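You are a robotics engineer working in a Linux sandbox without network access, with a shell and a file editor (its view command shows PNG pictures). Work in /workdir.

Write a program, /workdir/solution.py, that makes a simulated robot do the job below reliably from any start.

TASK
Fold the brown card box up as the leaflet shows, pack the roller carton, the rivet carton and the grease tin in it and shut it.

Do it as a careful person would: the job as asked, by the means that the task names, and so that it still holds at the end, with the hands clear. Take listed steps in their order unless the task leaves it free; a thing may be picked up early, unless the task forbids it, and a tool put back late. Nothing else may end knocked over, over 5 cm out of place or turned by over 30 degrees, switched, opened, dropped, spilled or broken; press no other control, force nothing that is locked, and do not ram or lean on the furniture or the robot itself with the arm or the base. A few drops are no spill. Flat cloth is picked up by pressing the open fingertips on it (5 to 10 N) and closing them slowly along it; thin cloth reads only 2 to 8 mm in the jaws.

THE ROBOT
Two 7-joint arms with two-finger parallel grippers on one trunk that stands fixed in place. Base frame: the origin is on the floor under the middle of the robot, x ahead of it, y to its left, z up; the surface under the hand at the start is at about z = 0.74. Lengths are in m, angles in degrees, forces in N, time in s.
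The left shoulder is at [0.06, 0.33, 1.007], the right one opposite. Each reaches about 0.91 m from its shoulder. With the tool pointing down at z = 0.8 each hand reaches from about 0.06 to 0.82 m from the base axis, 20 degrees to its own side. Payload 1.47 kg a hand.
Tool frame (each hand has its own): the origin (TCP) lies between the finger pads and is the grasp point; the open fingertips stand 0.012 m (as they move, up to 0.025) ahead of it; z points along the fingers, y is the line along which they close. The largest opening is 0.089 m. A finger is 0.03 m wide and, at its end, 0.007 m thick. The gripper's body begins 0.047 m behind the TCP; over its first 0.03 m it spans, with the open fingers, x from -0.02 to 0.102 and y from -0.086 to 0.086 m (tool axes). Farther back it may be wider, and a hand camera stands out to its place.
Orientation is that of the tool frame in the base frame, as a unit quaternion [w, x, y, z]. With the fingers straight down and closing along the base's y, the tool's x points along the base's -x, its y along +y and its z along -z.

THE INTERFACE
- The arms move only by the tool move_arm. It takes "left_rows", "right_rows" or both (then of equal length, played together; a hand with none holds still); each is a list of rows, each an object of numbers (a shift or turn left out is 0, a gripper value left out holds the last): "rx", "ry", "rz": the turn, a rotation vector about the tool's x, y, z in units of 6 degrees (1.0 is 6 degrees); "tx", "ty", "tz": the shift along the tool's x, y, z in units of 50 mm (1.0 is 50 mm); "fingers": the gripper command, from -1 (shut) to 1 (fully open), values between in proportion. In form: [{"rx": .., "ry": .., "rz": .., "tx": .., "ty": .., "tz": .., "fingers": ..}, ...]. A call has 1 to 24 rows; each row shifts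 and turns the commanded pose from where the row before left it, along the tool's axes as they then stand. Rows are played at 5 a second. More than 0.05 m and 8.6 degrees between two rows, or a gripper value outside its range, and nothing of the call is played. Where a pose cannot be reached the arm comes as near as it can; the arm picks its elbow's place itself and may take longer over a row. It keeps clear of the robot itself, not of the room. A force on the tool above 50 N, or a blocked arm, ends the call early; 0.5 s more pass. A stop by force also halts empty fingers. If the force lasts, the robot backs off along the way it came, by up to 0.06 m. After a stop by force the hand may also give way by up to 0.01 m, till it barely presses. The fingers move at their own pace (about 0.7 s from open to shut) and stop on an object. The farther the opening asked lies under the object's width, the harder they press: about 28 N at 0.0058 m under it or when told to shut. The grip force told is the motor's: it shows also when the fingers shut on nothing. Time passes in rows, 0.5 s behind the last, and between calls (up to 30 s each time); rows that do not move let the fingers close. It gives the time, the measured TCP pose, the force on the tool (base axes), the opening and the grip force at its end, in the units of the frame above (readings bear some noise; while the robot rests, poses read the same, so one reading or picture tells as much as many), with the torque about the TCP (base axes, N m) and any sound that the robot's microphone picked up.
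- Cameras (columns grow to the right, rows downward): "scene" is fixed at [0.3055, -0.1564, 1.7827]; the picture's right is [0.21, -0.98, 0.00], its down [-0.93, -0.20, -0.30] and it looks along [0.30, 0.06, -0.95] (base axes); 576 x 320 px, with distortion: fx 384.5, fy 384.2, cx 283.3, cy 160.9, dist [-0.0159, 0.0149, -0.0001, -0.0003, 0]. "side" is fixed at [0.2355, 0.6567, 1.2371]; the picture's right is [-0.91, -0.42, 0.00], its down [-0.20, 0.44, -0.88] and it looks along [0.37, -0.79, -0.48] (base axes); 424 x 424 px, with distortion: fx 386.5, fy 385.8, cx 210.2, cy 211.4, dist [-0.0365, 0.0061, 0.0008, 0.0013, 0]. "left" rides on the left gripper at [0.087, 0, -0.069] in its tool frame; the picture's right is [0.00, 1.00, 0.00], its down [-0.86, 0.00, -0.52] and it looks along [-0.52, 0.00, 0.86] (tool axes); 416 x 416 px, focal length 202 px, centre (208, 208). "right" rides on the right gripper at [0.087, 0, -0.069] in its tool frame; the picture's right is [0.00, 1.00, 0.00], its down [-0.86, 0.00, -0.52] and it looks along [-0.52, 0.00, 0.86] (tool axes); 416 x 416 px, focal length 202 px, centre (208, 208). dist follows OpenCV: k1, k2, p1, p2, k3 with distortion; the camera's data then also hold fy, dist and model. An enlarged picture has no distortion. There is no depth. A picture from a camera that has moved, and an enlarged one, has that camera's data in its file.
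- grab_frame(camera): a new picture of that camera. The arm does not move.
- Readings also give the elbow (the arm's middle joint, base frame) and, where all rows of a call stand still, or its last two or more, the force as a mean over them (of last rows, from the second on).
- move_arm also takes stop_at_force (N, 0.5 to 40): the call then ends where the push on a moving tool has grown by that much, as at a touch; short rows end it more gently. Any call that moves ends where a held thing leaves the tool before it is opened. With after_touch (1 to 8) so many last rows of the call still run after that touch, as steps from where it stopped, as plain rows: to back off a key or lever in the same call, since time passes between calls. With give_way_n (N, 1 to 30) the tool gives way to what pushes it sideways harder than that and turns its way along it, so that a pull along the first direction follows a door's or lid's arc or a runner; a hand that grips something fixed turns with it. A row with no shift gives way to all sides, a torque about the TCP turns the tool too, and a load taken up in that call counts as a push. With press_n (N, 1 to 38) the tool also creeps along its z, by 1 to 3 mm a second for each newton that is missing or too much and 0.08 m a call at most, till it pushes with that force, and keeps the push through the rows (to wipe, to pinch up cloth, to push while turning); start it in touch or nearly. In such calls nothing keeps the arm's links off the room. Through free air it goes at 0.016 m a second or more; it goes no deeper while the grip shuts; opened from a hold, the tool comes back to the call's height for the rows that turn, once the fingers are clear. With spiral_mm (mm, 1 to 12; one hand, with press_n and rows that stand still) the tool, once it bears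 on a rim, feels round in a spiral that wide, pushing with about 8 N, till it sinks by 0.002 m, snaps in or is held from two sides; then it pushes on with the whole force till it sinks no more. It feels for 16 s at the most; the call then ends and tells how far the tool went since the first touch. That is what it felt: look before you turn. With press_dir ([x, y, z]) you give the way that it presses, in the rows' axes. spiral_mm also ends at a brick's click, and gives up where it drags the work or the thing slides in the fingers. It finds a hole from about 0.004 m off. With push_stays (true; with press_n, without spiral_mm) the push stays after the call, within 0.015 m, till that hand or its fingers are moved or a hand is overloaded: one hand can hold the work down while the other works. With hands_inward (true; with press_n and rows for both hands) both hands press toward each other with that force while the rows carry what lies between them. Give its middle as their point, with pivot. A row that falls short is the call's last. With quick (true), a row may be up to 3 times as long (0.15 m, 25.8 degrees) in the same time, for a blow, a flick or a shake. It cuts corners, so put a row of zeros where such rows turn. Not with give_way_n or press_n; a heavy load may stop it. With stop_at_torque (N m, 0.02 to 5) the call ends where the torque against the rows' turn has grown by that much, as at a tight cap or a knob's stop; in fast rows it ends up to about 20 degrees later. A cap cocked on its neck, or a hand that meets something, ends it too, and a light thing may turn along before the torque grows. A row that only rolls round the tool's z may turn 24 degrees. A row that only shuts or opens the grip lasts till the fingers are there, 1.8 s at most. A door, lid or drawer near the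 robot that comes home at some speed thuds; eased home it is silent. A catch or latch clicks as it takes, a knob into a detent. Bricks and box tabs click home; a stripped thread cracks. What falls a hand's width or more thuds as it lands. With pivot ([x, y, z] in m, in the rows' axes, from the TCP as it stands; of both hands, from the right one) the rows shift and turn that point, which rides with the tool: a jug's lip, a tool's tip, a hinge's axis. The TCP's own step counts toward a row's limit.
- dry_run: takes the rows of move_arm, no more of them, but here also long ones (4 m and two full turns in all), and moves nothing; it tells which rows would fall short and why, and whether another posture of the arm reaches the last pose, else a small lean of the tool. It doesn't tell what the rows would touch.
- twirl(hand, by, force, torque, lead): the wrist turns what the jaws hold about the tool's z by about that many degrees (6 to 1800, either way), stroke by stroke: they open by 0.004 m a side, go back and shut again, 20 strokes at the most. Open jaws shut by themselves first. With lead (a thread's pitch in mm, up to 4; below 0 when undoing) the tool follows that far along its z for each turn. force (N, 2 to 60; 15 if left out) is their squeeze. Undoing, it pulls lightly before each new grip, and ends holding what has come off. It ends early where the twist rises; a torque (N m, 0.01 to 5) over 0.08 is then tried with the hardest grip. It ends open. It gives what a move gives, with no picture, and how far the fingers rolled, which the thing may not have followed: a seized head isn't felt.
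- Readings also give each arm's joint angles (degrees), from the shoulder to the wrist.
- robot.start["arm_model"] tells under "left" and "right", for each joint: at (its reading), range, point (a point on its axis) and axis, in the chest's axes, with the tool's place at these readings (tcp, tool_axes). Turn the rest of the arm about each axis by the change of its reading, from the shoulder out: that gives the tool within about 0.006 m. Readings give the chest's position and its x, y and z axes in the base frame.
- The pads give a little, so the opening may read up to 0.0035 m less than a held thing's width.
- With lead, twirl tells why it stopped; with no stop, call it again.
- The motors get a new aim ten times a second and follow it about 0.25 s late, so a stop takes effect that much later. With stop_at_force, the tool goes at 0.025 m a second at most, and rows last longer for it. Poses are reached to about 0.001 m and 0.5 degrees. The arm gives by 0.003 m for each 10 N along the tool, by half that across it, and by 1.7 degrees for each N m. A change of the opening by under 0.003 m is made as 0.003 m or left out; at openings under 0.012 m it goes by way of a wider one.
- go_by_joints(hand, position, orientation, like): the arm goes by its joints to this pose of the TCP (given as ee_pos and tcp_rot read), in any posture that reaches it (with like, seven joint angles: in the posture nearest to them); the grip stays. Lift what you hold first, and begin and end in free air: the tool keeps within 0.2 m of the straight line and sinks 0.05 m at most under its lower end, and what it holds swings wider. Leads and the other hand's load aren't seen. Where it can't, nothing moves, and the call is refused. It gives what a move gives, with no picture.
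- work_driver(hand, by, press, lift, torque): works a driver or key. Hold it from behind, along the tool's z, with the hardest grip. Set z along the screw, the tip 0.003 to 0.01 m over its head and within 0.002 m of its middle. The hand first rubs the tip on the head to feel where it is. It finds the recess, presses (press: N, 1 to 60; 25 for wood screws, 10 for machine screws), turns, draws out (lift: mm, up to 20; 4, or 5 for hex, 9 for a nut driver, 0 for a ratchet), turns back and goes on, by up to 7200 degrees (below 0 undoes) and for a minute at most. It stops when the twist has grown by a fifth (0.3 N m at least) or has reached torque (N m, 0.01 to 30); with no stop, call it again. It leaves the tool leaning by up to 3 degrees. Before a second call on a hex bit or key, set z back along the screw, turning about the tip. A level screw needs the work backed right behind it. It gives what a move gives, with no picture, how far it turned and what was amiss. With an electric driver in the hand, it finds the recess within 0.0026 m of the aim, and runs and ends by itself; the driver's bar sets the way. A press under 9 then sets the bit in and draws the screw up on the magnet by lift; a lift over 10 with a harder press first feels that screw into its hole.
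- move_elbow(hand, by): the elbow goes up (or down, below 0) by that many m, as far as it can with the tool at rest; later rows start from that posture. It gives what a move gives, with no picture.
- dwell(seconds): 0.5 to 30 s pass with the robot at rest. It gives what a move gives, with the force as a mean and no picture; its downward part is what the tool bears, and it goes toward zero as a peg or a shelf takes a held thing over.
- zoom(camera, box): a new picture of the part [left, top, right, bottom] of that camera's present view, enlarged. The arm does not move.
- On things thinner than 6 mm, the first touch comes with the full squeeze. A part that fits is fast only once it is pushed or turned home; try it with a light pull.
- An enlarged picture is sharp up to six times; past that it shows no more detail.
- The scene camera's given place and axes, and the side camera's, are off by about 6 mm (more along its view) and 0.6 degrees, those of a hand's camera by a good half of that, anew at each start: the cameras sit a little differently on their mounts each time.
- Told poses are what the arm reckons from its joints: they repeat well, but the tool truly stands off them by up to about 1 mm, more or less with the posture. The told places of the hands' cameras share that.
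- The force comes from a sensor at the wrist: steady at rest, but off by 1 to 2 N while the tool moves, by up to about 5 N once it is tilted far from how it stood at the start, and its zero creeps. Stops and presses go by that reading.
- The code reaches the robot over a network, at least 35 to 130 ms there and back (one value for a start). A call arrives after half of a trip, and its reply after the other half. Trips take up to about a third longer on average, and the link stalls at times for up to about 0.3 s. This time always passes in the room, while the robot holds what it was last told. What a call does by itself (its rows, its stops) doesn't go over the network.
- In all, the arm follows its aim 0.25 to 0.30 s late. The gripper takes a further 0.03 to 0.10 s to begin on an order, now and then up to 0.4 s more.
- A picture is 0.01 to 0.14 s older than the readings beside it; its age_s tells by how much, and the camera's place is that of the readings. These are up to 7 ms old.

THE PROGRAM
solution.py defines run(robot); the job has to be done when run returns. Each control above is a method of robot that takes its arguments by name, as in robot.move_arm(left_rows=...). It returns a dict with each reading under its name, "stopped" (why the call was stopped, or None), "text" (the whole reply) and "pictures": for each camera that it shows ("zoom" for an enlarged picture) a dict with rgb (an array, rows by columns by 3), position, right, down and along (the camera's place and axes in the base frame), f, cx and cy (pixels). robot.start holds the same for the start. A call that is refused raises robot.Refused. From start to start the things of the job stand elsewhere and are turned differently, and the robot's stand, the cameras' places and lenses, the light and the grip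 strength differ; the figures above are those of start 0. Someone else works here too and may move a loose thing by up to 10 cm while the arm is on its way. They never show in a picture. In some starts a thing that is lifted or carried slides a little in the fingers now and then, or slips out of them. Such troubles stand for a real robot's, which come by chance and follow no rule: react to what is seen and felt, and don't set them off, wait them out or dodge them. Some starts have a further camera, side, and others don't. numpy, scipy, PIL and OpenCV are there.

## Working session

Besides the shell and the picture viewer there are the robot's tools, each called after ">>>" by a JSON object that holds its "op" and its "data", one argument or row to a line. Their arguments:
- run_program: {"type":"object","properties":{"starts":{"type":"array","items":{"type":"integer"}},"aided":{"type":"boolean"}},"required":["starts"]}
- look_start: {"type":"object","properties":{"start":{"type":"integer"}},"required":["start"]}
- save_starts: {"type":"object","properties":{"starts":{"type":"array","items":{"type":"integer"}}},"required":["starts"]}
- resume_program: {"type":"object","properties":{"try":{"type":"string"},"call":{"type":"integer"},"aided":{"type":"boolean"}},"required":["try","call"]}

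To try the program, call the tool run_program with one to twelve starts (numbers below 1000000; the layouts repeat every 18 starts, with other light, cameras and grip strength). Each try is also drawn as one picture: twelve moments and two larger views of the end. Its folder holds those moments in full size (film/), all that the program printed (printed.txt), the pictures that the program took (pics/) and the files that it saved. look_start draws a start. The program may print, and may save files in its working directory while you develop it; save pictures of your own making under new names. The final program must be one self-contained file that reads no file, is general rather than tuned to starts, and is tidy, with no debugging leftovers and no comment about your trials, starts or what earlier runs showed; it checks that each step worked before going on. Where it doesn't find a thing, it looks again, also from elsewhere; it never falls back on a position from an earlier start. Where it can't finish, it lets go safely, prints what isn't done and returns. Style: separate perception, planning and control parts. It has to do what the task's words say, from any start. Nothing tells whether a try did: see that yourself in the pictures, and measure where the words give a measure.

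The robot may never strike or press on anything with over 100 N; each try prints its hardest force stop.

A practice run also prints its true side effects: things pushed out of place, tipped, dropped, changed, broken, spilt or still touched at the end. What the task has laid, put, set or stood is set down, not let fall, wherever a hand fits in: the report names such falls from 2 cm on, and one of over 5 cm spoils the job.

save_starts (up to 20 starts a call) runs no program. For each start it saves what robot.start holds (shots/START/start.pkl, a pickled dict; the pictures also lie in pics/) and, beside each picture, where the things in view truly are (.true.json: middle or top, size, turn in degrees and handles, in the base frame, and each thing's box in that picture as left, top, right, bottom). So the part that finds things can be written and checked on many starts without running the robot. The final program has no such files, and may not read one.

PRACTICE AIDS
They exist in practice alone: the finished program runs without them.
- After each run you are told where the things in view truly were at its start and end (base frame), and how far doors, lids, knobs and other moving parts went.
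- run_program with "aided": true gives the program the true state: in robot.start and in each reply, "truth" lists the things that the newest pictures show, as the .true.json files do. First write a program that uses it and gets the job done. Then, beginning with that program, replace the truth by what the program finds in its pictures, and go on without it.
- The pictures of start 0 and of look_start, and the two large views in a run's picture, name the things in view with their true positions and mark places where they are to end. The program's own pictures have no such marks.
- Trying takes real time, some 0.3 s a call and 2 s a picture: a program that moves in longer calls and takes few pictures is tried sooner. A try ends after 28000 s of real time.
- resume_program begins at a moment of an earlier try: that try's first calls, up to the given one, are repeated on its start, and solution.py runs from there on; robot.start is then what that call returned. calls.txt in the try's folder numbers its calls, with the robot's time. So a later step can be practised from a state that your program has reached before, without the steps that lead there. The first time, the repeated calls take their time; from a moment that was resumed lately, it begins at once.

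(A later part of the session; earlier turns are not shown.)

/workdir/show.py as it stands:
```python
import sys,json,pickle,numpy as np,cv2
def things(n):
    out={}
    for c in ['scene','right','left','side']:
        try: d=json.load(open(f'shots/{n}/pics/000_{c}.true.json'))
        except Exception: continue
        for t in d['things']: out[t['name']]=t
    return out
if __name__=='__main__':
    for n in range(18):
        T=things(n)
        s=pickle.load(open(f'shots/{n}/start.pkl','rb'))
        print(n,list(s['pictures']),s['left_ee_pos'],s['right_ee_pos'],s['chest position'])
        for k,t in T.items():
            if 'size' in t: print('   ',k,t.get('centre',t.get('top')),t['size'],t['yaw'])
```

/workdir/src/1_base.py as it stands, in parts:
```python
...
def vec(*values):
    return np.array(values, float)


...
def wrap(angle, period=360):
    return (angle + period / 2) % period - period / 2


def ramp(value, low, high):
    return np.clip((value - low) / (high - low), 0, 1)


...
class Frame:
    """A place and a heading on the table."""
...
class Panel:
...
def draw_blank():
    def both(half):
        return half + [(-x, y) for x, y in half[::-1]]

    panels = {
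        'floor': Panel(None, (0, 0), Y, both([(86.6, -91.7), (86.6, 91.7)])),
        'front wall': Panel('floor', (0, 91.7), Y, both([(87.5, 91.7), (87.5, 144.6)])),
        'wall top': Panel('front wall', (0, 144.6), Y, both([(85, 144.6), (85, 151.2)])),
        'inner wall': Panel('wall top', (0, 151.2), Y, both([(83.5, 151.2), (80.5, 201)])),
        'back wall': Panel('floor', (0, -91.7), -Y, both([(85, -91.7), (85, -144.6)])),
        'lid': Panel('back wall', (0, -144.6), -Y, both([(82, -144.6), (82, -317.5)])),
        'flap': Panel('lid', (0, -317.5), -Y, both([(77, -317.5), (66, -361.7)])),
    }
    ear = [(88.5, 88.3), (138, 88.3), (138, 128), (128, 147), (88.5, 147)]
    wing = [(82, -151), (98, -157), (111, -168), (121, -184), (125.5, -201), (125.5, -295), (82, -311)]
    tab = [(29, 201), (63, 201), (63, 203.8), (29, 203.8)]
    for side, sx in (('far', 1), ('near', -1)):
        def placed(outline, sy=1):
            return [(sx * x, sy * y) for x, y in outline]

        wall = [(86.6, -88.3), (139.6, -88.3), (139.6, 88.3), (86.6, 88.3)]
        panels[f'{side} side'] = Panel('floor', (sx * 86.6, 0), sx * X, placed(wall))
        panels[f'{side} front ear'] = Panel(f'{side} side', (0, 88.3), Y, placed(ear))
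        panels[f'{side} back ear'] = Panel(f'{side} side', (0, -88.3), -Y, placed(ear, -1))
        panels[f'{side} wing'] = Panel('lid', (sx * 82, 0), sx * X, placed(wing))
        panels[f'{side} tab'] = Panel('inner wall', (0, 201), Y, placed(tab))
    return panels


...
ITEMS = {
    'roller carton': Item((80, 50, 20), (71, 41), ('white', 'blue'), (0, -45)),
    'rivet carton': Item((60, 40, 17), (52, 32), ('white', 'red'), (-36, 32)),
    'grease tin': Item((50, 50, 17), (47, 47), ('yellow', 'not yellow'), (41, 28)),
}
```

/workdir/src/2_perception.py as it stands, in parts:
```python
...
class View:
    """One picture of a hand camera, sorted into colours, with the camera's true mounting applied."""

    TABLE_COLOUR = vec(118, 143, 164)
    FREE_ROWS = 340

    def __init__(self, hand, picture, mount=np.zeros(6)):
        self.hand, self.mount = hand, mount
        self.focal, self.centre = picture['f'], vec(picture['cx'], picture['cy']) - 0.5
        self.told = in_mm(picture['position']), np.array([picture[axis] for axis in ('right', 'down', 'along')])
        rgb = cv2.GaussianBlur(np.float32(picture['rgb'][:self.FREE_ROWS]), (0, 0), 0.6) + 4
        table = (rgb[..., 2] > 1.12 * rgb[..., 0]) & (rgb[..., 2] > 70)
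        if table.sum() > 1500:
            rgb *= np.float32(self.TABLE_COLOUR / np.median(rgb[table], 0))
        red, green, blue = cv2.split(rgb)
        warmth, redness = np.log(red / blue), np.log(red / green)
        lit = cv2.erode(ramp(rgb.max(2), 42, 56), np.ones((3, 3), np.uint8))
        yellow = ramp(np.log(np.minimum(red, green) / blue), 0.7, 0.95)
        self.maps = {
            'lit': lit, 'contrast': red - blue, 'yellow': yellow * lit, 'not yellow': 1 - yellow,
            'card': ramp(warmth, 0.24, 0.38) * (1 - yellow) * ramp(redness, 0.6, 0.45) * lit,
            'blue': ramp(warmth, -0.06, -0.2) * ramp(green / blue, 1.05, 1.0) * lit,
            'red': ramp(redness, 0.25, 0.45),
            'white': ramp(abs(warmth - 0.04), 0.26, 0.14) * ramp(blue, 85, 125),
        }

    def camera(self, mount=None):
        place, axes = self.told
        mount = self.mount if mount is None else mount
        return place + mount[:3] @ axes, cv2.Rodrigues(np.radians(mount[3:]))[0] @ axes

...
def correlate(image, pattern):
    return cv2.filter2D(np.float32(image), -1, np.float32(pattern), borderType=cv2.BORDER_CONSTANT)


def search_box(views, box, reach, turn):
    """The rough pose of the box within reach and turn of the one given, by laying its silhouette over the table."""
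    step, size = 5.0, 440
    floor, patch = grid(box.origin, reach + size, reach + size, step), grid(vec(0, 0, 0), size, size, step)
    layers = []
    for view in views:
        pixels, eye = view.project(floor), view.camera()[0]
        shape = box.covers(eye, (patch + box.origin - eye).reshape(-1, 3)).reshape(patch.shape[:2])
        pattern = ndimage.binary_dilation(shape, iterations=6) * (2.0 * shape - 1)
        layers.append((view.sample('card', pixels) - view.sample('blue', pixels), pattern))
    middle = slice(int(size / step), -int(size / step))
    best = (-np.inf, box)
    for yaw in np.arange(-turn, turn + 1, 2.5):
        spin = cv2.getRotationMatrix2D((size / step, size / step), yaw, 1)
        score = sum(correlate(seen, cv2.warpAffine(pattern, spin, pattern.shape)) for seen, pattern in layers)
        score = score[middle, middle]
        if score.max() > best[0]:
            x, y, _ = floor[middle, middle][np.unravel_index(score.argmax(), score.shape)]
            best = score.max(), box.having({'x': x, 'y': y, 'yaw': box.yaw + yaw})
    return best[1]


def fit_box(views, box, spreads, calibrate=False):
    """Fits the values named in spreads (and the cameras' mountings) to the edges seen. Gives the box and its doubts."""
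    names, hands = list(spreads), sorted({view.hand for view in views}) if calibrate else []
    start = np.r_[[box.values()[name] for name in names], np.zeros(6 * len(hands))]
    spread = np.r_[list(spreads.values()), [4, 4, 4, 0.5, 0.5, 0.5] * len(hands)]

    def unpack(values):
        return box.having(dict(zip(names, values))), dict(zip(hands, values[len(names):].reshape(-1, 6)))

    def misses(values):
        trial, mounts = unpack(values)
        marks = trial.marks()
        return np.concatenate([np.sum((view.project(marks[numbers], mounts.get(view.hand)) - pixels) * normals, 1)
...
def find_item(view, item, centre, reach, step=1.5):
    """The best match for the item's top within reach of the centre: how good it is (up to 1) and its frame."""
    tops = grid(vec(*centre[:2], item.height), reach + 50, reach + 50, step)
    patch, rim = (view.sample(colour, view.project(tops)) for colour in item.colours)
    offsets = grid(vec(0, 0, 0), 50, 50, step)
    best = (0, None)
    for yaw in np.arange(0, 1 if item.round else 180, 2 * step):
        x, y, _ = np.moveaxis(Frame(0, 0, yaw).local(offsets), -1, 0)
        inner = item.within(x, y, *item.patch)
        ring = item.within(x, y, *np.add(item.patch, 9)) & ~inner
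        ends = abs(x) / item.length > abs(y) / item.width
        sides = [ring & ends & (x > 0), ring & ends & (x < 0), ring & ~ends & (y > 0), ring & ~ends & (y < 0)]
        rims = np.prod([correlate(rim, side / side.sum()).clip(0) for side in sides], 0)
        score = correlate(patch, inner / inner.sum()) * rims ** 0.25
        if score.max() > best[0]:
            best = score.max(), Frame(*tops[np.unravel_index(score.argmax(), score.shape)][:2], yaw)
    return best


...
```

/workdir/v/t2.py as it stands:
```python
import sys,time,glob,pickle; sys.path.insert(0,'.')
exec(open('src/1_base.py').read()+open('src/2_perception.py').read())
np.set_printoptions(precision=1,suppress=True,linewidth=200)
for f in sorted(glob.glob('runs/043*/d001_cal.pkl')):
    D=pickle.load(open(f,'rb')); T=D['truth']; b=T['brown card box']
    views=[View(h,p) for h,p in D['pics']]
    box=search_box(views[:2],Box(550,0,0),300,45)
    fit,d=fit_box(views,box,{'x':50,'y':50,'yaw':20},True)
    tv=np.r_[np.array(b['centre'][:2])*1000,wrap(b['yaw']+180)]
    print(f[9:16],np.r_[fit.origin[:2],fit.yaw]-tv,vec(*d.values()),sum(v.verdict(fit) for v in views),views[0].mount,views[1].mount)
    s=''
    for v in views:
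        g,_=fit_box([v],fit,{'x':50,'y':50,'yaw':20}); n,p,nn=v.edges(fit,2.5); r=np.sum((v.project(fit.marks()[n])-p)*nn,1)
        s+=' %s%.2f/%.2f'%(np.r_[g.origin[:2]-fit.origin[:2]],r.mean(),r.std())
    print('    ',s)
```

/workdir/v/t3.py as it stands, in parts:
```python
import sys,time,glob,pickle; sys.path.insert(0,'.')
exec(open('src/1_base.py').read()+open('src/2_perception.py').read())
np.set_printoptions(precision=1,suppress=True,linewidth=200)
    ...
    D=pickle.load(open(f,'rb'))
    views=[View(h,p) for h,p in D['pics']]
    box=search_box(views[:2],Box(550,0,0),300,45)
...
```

View /workdir/v/a.png

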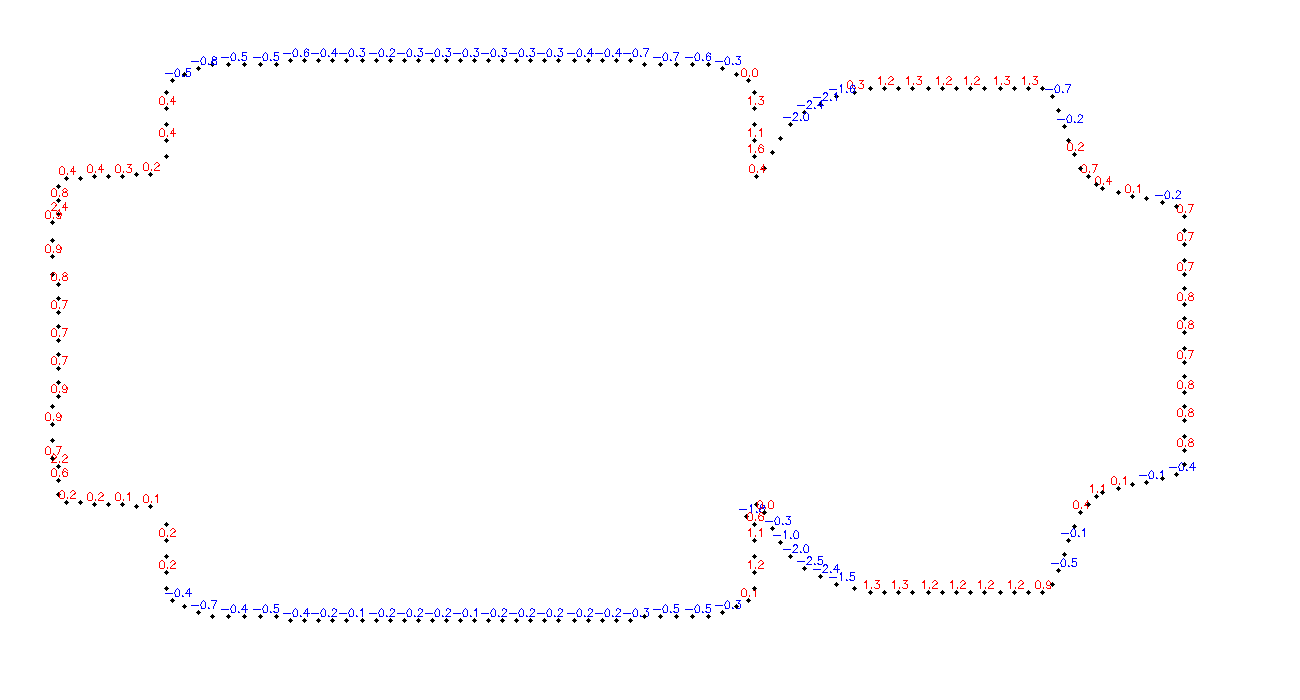

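View /workdir/v/b.png

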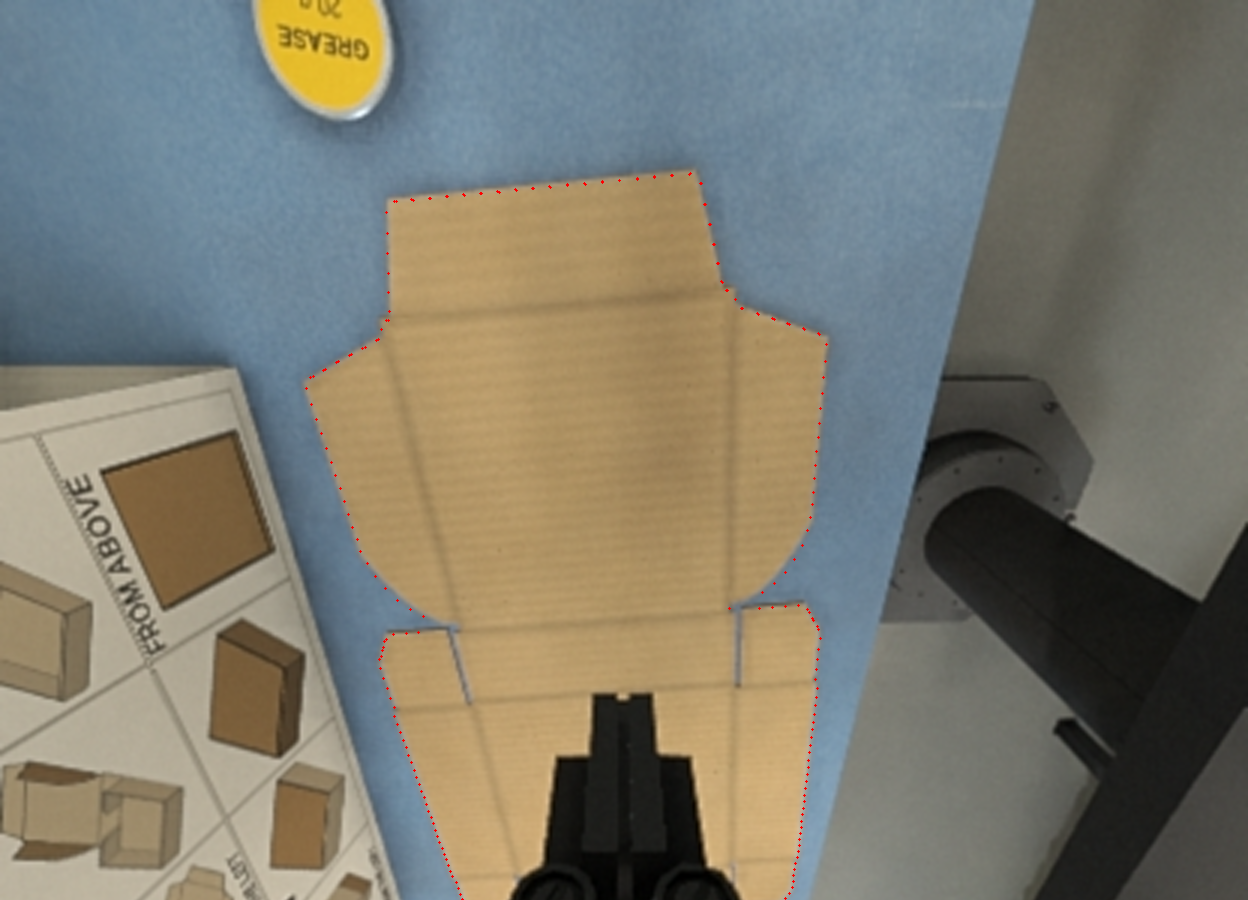

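```bash
cd /workdir; python3 - <<'E'
s=open('src/1_base.py').read()
s=s.replace("(80.5, 201)","(80.8, 202.2)").replace("(83.5, 151.2)","(83.7, 151.2)")
s=s.replace("tab = [(29, 201), (63, 201), (63, 203.8), (29, 203.8)]","tab = [(28, 202.2), (65, 202.2), (65, 205), (28, 205)]").replace("(0, 201), Y, placed(tab)","(0, 202.2), Y, placed(tab)")
s=s.replace("both([(77, -317.5), (66, -361.7)])","both([(77.5, -317.5), (65.5, -363)])")
s=s.replace("wing = [(82, -151), (98, -157), (111, -168), (121, -184), (125.5, -201), (125.5, -295), (82, -311)]","wing = [(82, -151), (97, -158.5), (109, -170), (119, -185), (127, -203), (127, -294), (82, -312.5)]")
s=s.replace("ear = [(88.5, 88.3), (138, 88.3), (138, 128), (128, 147), (88.5, 147)]","ear = [(88.5, 88.3), (137.6, 88.3), (137.6, 128), (127.5, 148), (88.5, 148)]")
open('src/1_base.py','w').write(s)
E
python3 v/t3.py; python3 v/t2.py
```

```text
start0/ [-0.7  1.1  0.4] [0.1 0.1 0. ] [1644.    0.] [-2.3 -1.  -3.4  0.4  0.1  0.2] [ 0.2 -0.5 -5.   0.2 -0.3 -0.2]
      [0.3 0.1]0.04/0.20 [0.4 0.9]0.14/0.31 [-0.1  0.1]-0.05/0.23 [ 0. -0.]0.01/0.28 [ 0.  -0.1]0.02/0.20 [-0.1  0.1]-0.06/0.29 [-0.2 -0.1]0.05/0.19 [ 0.4 -0.2]-0.10/0.28
start10 [ 0.  -0.6 -0.3] [0.1 0.1 0. ] [1650.   14.] [-0.1  1.5  1.5  0.1 -0.4  0.2] [-0.2 -2.   4.3  0.3 -0.1 -0.6]
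      [-0.4 -0.4]0.06/0.26 [-0.2 -0.4]-0.11/0.45 [ 0.2 -0.4]0.05/0.30 [0.1 0.7]-0.01/0.39 [-0.  -0.1]0.05/0.24 [-0.1  0.3]-0.02/0.35 [ 0.3 -0. ]0.00/0.23 [0.  0.4]-0.05/0.30
start13 [-0.7  1.6 -0.1] [0.1 0.1 0. ] [1740.    0.] [ 2.1 -1.5 -2.  -0.2 -0.1 -0.4] [-5.9 -0.5 -2.2 -0.3 -0.1  0.1]
      [0.1 0.6]-0.04/0.27 [ 0.1 -0.5]-0.11/0.27 [0.1 0.8]-0.17/0.32 [ 0.4 -0.5]-0.07/0.35 [-0.2  1.1]-0.24/0.47 [-0.3 -1.7]-0.20/0.56 [-0.1  0.7]-0.14/0.32 [-0.4 -1.1]-0.25/0.59
start15 [-0.  -0.8  0.4] [0.1 0.1 0. ] [1587.    1.] [-0.9  0.8  2.2 -0.1 -0.2 -0.2] [-1.7  0.9 -3.1  0.3 -0.1 -0.2]
      [-0.6 -1.9]0.59/0.37 [0.1 0.4]-0.05/0.25 [-0.1 -0.5]0.11/0.29 [-0.2  0.7]0.01/0.41 [ 0.2 -0.6]0.10/0.35 [0.1 0.8]-0.07/0.40 [-0.1 -0.5]0.12/0.32 [0.2 0.5]0.10/0.33
start17 [-0.7  0.7  0.1] [0.1 0.1 0. ] [1598.    2.] [-0.4 -2.9 -0.6 -0.  -0.4  0.1] [ 5.3 -2.8  2.1 -0.   0.2  0.5]
      [ 0.6 -0.3]0.10/0.27 [0.2 0.3]0.01/0.23 [-0.2 -0.5]0.04/0.33 [-0.2  0.6]-0.01/0.38 [ 0.1 -0.6]0.13/0.33 [0.2 1.1]-0.02/0.47 [-0.2 -0.5]0.11/0.31 [0.1 0.5]0.09/0.34
start23 [-0.1 -0.1  0. ] [0.1 0.1 0. ] [1661.    0.] [-1.5 -4.4  7.2  0.4  0.   0.1] [-1.5 -0.1  0.3  0.3  0.3  0.2]
      [ 0.1 -0.4]0.10/0.21 [0.4 0.4]0.08/0.26 [-0.1 -0.3]0.01/0.29 [-0.2  0.5]-0.07/0.34 [ 0.1 -0.6]0.07/0.33 [0.1 0.7]-0.01/0.43 [ 0.1 -0.4]0.07/0.26 [0.1 0.4]0.06/0.29
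start3/ [1.1 0.9 0.3] [0.1 0.1 0. ] [1642.    0.] [ 2.1  1.3  0.3 -0.3 -0.  -0.2] [ 2.7 -0.9 -3.7  0.4 -0.3  0.2]
      [0.7 0.2]0.12/0.28 [ 0.5 -0.2]0.09/0.22 [0.  0.4]-0.10/0.28 [ 0.1 -1.3]-0.22/0.54 [-0.3  0.7]-0.14/0.40 [-0.7 -2.3]-0.29/0.74 [0.2 0.5]-0.12/0.30 [-0.6 -1.8]-0.33/0.78
start6/ [1.2 1.7 0.2] [0.1 0.1 0. ] [1589.    4.] [ 0.5  3.1  7.1 -0.3 -0.2  0.1] [0.8 1.9 3.6 0.1 0.1 0.2]
      [0.8 0.4]-0.04/0.31 [ 0.2 -0.2]-0.02/0.26 [-0.1  0.4]-0.12/0.28 [ 0.1 -0.1]-0.12/0.27 [0.  0.3]-0.06/0.33 [-0.4 -0.4]-0.08/0.30 [-0.1  0.1]0.05/0.38 [-0.1 -0.5]-0.09/0.28
```

View /workdir/v/a.png

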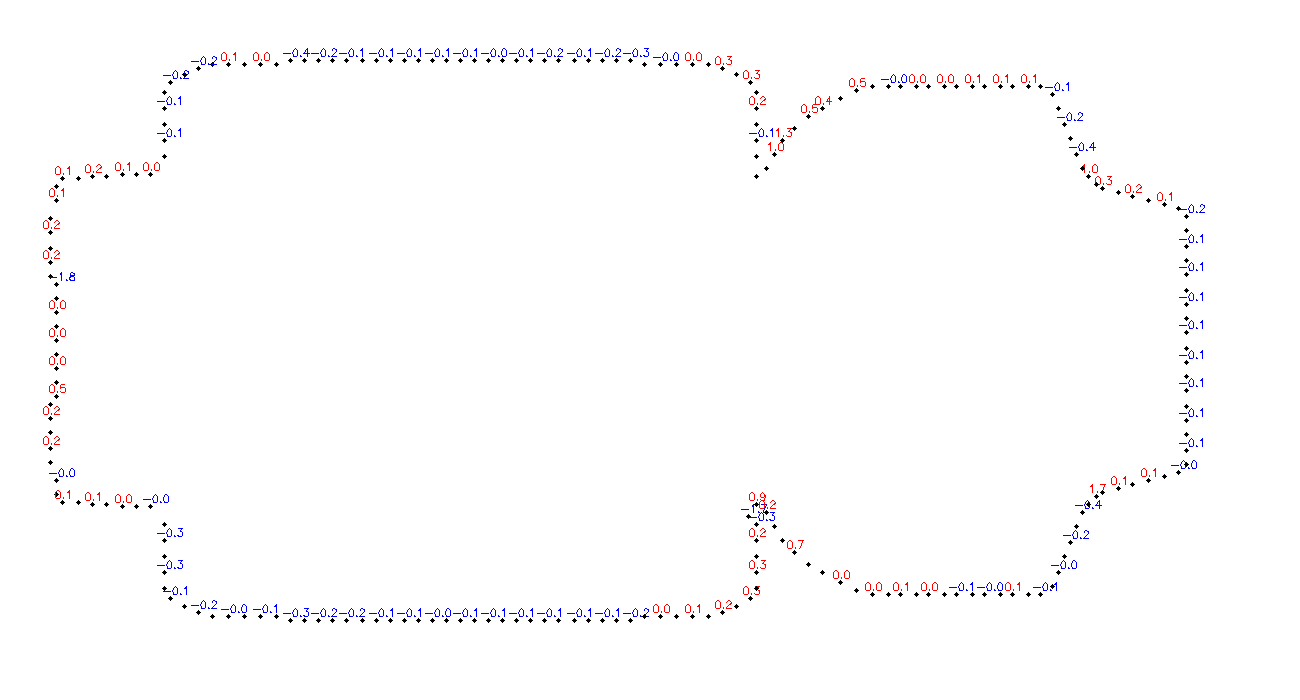

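```bash
cd /workdir; cat > v/t4.py <<'E'
import sys; sys.path.insert(0,'.')
from show import *
for n in range(18):
    T=things(n); b=T['brown card box']; c=np.array(b['centre'][:2])
    s=''
    for k in ('front wall','wall top','inner wall','back wall','lid','lid flap','left side','right side'):
        t=T.get('brown card box '+k)
        s+=' %s %s'%(k,'%.1f'%(np.linalg.norm(np.array(t['pivot'][:2])-c)*1000) if t else '-')
    print(n,b['size'],b['foot_top_z'],T['brown card box inside']['size'],[T[k]['size'] for k in('roller carton','rivet carton','grease tin') if k in T],s)
E
python3 v/t4.py
```

```text
0 [0.173, 0.183, 0.003] [0.74, 0.743] [0.146, 0.146] [[0.08, 0.05, 0.02], [0.06, 0.04, 0.017], [0.05, 0.05, 0.017]]  front wall 91.3 wall top 144.4 inner wall 151.5 back wall 92.2 lid 144.3 lid flap - left side - right side 87.3
1 [0.173, 0.183, 0.003] [0.74, 0.743] [0.146, 0.146] [[0.08, 0.05, 0.02], [0.06, 0.04, 0.017], [0.05, 0.05, 0.017]]  front wall - wall top 144.4 inner wall 150.4 back wall 92.6 lid 145.3 lid flap 318.1 left side - right side 86.3
2 [0.173, 0.183, 0.003] [0.74, 0.743] [0.146, 0.146] [[0.08, 0.05, 0.02], [0.06, 0.04, 0.017], [0.05, 0.05, 0.017]]  front wall - wall top - inner wall - back wall 91.1 lid 144.8 lid flap 317.8 left side 87.0 right side 86.0
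3 [0.173, 0.183, 0.003] [0.74, 0.743] [0.146, 0.146] [[0.08, 0.05, 0.02], [0.06, 0.04, 0.017], [0.05, 0.05, 0.017]]  front wall - wall top - inner wall - back wall 91.5 lid 144.4 lid flap 317.9 left side - right side 86.1
4 [0.173, 0.183, 0.003] [0.74, 0.743] [0.146, 0.146] [[0.08, 0.05, 0.02], [0.06, 0.04, 0.017], [0.05, 0.05, 0.017]]  front wall 92.2 wall top 145.3 inner wall 151.6 back wall 91.2 lid 144.6 lid flap 316.8 left side - right side 87.1
5 [0.173, 0.183, 0.003] [0.74, 0.743] [0.146, 0.146] [[0.08, 0.05, 0.02], [0.06, 0.04, 0.017], [0.05, 0.05, 0.017]]  front wall 91.4 wall top 144.8 inner wall 151.8 back wall 91.5 lid 143.9 lid flap 316.8 left side - right side 86.5
6 [0.173, 0.183, 0.003] [0.74, 0.743] [0.146, 0.146] [[0.08, 0.05, 0.02], [0.06, 0.04, 0.017], [0.05, 0.05, 0.017]]  front wall - wall top - inner wall - back wall 91.4 lid 144.6 lid flap 317.6 left side 87.3 right side 86.0
7 [0.173, 0.183, 0.003] [0.74, 0.743] [0.146, 0.146] [[0.08, 0.05, 0.02], [0.06, 0.04, 0.017], [0.05, 0.05, 0.017]]  front wall 91.6 wall top 144.5 inner wall 150.8 back wall 91.6 lid 144.5 lid flap 317.7 left side - right side -
8 [0.173, 0.183, 0.003] [0.74, 0.743] [0.146, 0.146] [[0.08, 0.05, 0.02], [0.06, 0.04, 0.017], [0.05, 0.05, 0.017]]  front wall 91.5 wall top 144.4 inner wall 150.7 back wall 91.5 lid 144.4 lid flap 317.9 left side - right side 86.1
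9 [0.173, 0.183, 0.003] [0.74, 0.743] [0.146, 0.146] [[0.08, 0.05, 0.02], [0.06, 0.04, 0.017], [0.05, 0.05, 0.017]]  front wall 91.7 wall top 145.1 inner wall 151.2 back wall 91.8 lid 144.1 lid flap 317.5 left side - right side 86.7
10 [0.173, 0.183, 0.003] [0.74, 0.743] [0.146, 0.146] [[0.08, 0.05, 0.02], [0.06, 0.04, 0.017], [0.05, 0.05, 0.017]]  front wall 91.5 wall top 144.6 inner wall 151.0 back wall 92.4 lid 145.3 lid flap - left side 87.4 right side -
11 [0.173, 0.183, 0.003] [0.74, 0.743] [0.146, 0.146] [[0.08, 0.05, 0.02], [0.06, 0.04, 0.017], [0.05, 0.05, 0.017]]  front wall 92.1 wall top 145.2 inner wall 151.2 back wall 91.1 lid 144.2 lid flap 317.4 left side - right side 87.1
12 [0.173, 0.183, 0.003] [0.74, 0.743] [0.146, 0.146] [[0.08, 0.05, 0.02], [0.06, 0.04, 0.017], [0.05, 0.05, 0.017]]  front wall - wall top 144.1 inner wall 151.1 back wall 92.0 lid 145.0 lid flap 318.1 left side - right side 86.0
13 [0.173, 0.183, 0.003] [0.74, 0.743] [0.146, 0.146] [[0.08, 0.05, 0.02], [0.06, 0.04, 0.017], [0.05, 0.05, 0.017]]  front wall 92.3 wall top 144.6 inner wall 151.6 back wall 91.4 lid 144.7 lid flap 317.3 left side - right side -
14 [0.173, 0.183, 0.003] [0.74, 0.743] [0.146, 0.146] [[0.08, 0.05, 0.02], [0.06, 0.04, 0.017], [0.05, 0.05, 0.017]]  front wall 92.0 wall top 145.1 inner wall 152.1 back wall 91.0 lid 144.0 lid flap 317.1 left side - right side -
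15 [0.173, 0.183, 0.003] [0.74, 0.743] [0.146, 0.146] [[0.08, 0.05, 0.02], [0.06, 0.04, 0.017], [0.05, 0.05, 0.017]]  front wall - wall top - inner wall - back wall 91.9 lid 144.5 lid flap 317.5 left side 87.0 right side 86.0
16 [0.173, 0.183, 0.003] [0.74, 0.743] [0.146, 0.146] [[0.08, 0.05, 0.02], [0.06, 0.04, 0.017], [0.05, 0.05, 0.017]]  front wall 91.0 wall top 144.1 inner wall 151.1 back wall 92.1 lid 145.1 lid flap - left side - right side 86.1
17 [0.173, 0.183, 0.003] [0.74, 0.743] [0.146, 0.146] [[0.08, 0.05, 0.02], [0.06, 0.04, 0.017], [0.05, 0.05, 0.017]]  front wall 91.7 wall top 144.1 inner wall 151.2 back wall 91.7 lid 144.1 lid flap 317.4 left side - right side 86.7
```

```bash
cd /workdir; python3 - <<'E'
s=open('src/2_perception.py').read()
old=s[s.index("        ends = abs(x) / item.length"):s.index("        if score.max() > best[0]:\n            best = score.max(), Frame(*tops")]
s=s.replace(old,"        score = correlate(patch, inner / inner.sum()) ** 2 * correlate(rim, ring / ring.sum())\n")
s=s.replace("'red': ramp(redness, 0.25, 0.45),","'red': ramp((red + blue) / green, 2.08, 2.25) * (red > blue) * lit,")
s=s.replace('''    """One picture of a hand camera, sorted into colours, with the camera's true mounting applied."""
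''','''    """One picture of a hand camera, sorted into colours.

    The mount holds the camera's shift and turn off its told pose, and the arm's own error along x and y.
    """
''')
s=s.replace("mount=np.zeros(6)):","mount):")
s=s.replace("return place + mount[:3] @ axes, cv2.Rodrigues(np.radians(mount[3:]))[0] @ axes","return place + mount[:3] @ axes + vec(*mount[6:], 0), cv2.Rodrigues(np.radians(mount[3:6]))[0] @ axes")
s=s.replace("np.zeros(6 * len(hands))","np.zeros(8 * len(hands))").replace("[4, 4, 4, 0.5, 0.5, 0.5] *","[4, 4, 4, 0.5, 0.5, 0.5, 1, 1] *").replace("reshape(-1, 6)","reshape(-1, 8)")
open('src/2_perception.py','w').write(s)
s=open('src/1_base.py').read()
s=s.replace("(97, -158.5), (109, -170), (119, -185)","(97, -157.5), (109.5, -169.5), (119.5, -185)")
open('src/1_base.py','w').write(s)
E
sed -i 's/View(h,p)/View(h,p,np.zeros(8))/' v/t2.py v/t3.py; cat >> v/t2.py <<'E'
    for k,it in ITEMS.items():
        s=''
        for v in views:
            sc,g=find_item(v,it,vec(600,0,0),600,2.5)
            if g: 
                e=np.r_[g.origin[:2]-np.array(T[k]['centre'][:2])*1000,0 if it.round else wrap(g.yaw-T[k]['yaw'],180)].round()
                s+=' %.2f%s'%(sc,e.astype(int) if abs(e).max()<20 else 'X')
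        print('      ',k[:3],s)
E
python3 v/t2.py
```

```text
start0/ [-0.5  0.9  0.2] [0.7 0.7 0.1] [1637.    0.] [-1.9 -0.8 -3.3  0.3  0.2 -0.   0.9  0.1] [ 0.4 -0.5 -5.2  0.2 -0.2 -0.4 -0.9 -0.1]
      [ 0.1 -0.3]0.11/0.17 [-0.1  0.5]0.05/0.21 [-0.   0.2]-0.03/0.21 [ 0.1 -0.1]0.00/0.21 [-0.  0.]0.01/0.19 [-0.2 -0. ]-0.07/0.26 [0. 0.]0.04/0.17 [ 0.3 -0.1]-0.09/0.25
       rol  0.85[0 0 1] 0.41[ 10 -10   1] 0.71[2 2 6] 0.35X 0.87[0 2 1] 0.27X 0.63[0 0 1] 0.36X
       riv  0.70[ 0  1 -1] 0.50[0 1 4] 0.75[ 0  1 -1] 0.04X 0.00X 0.02X 0.81[ 0  1 -1] 0.25X
       gre  0.41[0 2 0] 0.48[-2  0  0] 0.59[-2  0  0] 0.23[0 8 0]
start10 [-0.1 -0.5 -0.1] [0.7 0.7 0.1] [1647.   15.] [-0.3  2.   1.6 -0.  -0.5  0.3 -0.7  0.2] [-0.6 -1.5  4.3  0.3 -0.2 -0.4  0.7 -0.2]
      [-0.2 -0.1]0.02/0.19 [ 0.1 -0.5]-0.05/0.40 [ 0.1 -0.2]0.02/0.24 [-0.1  0.5]-0.02/0.33 [-0.1  0. ]0.02/0.23 [-0.1 -0.1]-0.01/0.31 [0.1 0.1]-0.02/0.20 [-0.1  0.1]-0.07/0.27
       rol  0.86[-2  0 -1] 0.32X 0.84[-2  0 -1] 0.33X 0.85[-2  0 -1] 0.17X 0.48[  1 -10  -1] 0.36X
       riv  0.85[ 0 -2 -1] 0.33[ 2 -9 -6] 0.78[ 0 -2 -1] 0.75[ 0 -2 -1] 0.01X 0.16[ 0 -2 -1]
       gre  0.46[ 0 -2  0] 0.00X 0.46[ 0 -2  0] 0.00X 0.47[-3 -2  0] 0.36[0 4 0]
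start13 [-0.6  1.4 -0.1] [0.7 0.7 0.1] [1735.    0.] [ 1.7 -2.5 -2.  -0.1 -0.1 -0.4  0.1 -1.1] [-5.8 -1.7 -2.6 -0.1 -0.1  0.1 -0.1  1.1]
      [ 0. -0.]0.06/0.20 [0. 0.]-0.03/0.21 [-0. -0.]-0.02/0.22 [0.2 0.1]-0.02/0.25 [-0.   0.1]-0.01/0.22 [-0.1 -0. ]-0.04/0.24 [ 0.1 -0. ]0.03/0.21 [ 0.  -0.1]-0.03/0.25
       rol  0.86[-1  1 -1] 0.35X 0.80[ 2  1 -1] 0.36X 0.86[-1  1 -1] 0.25X 0.85[-1  1 -1] 0.37X
       riv  0.75[0 2 5] 0.00X 0.77[0 2 0] 0.27[ 0 -1  0] 0.00X 0.77[ 0 -1  0] 0.29X
       gre  0.45[-1  0  0] 0.51[-1  2  0] 0.47[-1  0  0]
start15 [-0.1 -0.9  0.5] [0.7 0.7 0.1] [1583.    0.] [-0.2  2.2  2.4 -0.2 -0.1 -0.1 -0.2  0.7] [-2.1  1.6 -3.   0.2 -0.2 -0.2  0.2 -0.7]
      [ 0.2 -1. ]0.34/0.33 [0.2 0.1]-0.00/0.19 [0.  0.2]0.01/0.22 [-0.2  0.1]-0.03/0.29 [ 0. -0.]-0.01/0.20 [-0.1 -0.1]-0.06/0.21 [-0. -0.]0.04/0.18 [ 0.1 -0.1]-0.01/0.27
       rol  0.27X 0.81[ 0  0 -1] 0.83[ 0  0 -1] 0.80[ 0  0 -1] 0.34X 0.21X 0.85[ 0  0 -1] 0.48[-2  0  4]
       riv  0.20[0 0 1] 0.62[-2 -3 -4] 0.00X 0.80[0 0 1] 0.02X 0.55[ 0 -3  1]
       gre  0.00X 0.50[0 0 0] 0.54[0 0 0] 0.45[-2 -3  0] 0.00X
start17 [-0.7  0.7 -0. ] [0.7 0.7 0.1] [1595.    3.] [ 0.2 -2.2 -0.5 -0.1 -0.2  0.   0.5  0.7] [ 5.  -2.3  2.3 -0.   0.2  0.4 -0.5 -0.7]
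      [ 0.4 -0.1]0.09/0.21 [ 0.2 -0.2]0.01/0.20 [-0.1 -0. ]-0.03/0.23 [-0.   0.1]-0.04/0.25 [-0. -0.]0.01/0.21 [-0.   0.1]-0.03/0.26 [-0.  0.]0.01/0.23 [-0.2  0. ]-0.01/0.29
       rol  0.82[0 1 3] 0.47[ 2 -2 -2] 0.84[0 1 3] 0.34X 0.79[0 1 3] 0.23X 0.45X 0.36X
       riv  0.81[ 0  0 -1] 0.60[ 0  0 -1] 0.83[ 0  0 -1] 0.00X 0.74[-2  0 -1] 0.03X 0.01X 0.00X
       gre  0.00X 0.36[-2  0  0] 0.00X 0.47[0 0 0] 0.49[2 0 0] 0.09[ 0 18  0]
start23 [-0.2 -0.1  0. ] [0.7 0.7 0.1] [1653.    1.] [-1.3 -4.1  7.3  0.4  0.1  0.1 -0.1  0.5] [-1.7  0.3  0.4  0.3  0.2  0.3  0.1 -0.5]
      [ 0.2 -0.1]0.09/0.20 [0.5 0.1]0.10/0.24 [-0.   0.1]-0.03/0.24 [-0.1 -0. ]-0.04/0.20 [ 0.  -0.1]-0.01/0.21 [-0.1  0. ]-0.05/0.28 [-0.  0.]0.03/0.19 [ 0. -0.]-0.02/0.24
       rol  0.77[0 0 2] 0.71[ 0 -2  2] 0.84[0 0 2] 0.33X 0.30X 0.26X 0.85[ 0 -2  2] 0.37X
       riv  0.84[ 0 -1  0] 0.00X 0.89[ 0 -1  0] 0.82[ 0 -1  0] 0.05X 0.84[-2 -1  0]
       gre  0.00X 0.46[0 0 0] 0.13[-12  10   0]
start3/ [1.2 0.2 0.2] [0.7 0.7 0.1] [1629.    0.] [ 1.6  0.1  0.2 -0.2 -0.1 -0.3  0.3 -1.3] [ 2.9 -1.9 -3.9  0.5 -0.1  0.1 -0.3  1.3]
      [ 0.5 -0.4]0.20/0.21 [0.3 0.3]0.05/0.18 [-0.1 -0.2]0.03/0.23 [ 0.1 -0. ]-0.00/0.34 [-0.1  0.1]0.01/0.21 [-0.1 -0. ]-0.02/0.21 [0.3 0.1]-0.01/0.25 [ 0.1 -0.2]-0.04/0.26
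       rol  0.76[ 0 -2 -2] 0.56[ 0 -2 -2] 0.81[ 0 -2 -2] 0.32X 0.74[ 0 -2 -2] 0.25X 0.42X 0.36X
       riv  0.72[ 0  0 -1] 0.55[2 0 4] 0.74[ 0  0 -1] 0.68[ 0  0 -1] 0.04X 0.69[ 0  0 -1]
       gre  0.40[3 0 0] 0.53[3 0 0] 0.00X 0.47[ 0 -2  0] 0.00X
start6/ [1.2 1.6 0.2] [0.7 0.7 0.1] [1581.    4.] [ 0.1  2.4  7.  -0.2 -0.3  0.   0.1 -0.4] [ 1.   1.9  3.3  0.1  0.2  0.2 -0.1  0.4]
      [0.7 0.1]-0.01/0.30 [0.1 0. ]-0.01/0.23 [-0.2  0.1]-0.04/0.24 [0.1 0.1]-0.07/0.25 [0.1 0. ]0.02/0.25 [-0.2 -0. ]-0.02/0.23 [-0.1 -0.1]0.09/0.34 [ 0.1 -0.2]-0.05/0.21
       rol  0.69[2 2 1] 0.33X 0.74[-1 -1  1] 0.32X 0.72[-1  2  1] 0.27X 0.47X 0.33X
       riv  0.75[ 1  2 -2] 0.90[ 1  2 -2] 0.73[ 1  2 -2] 0.03X 0.12[1 0 3] 0.01X
       gre  0.30[2 2 0] 0.49[2 2 0] 0.50[2 2 0] 0.12[-13   2   0] 0.60[2 2 0]
```

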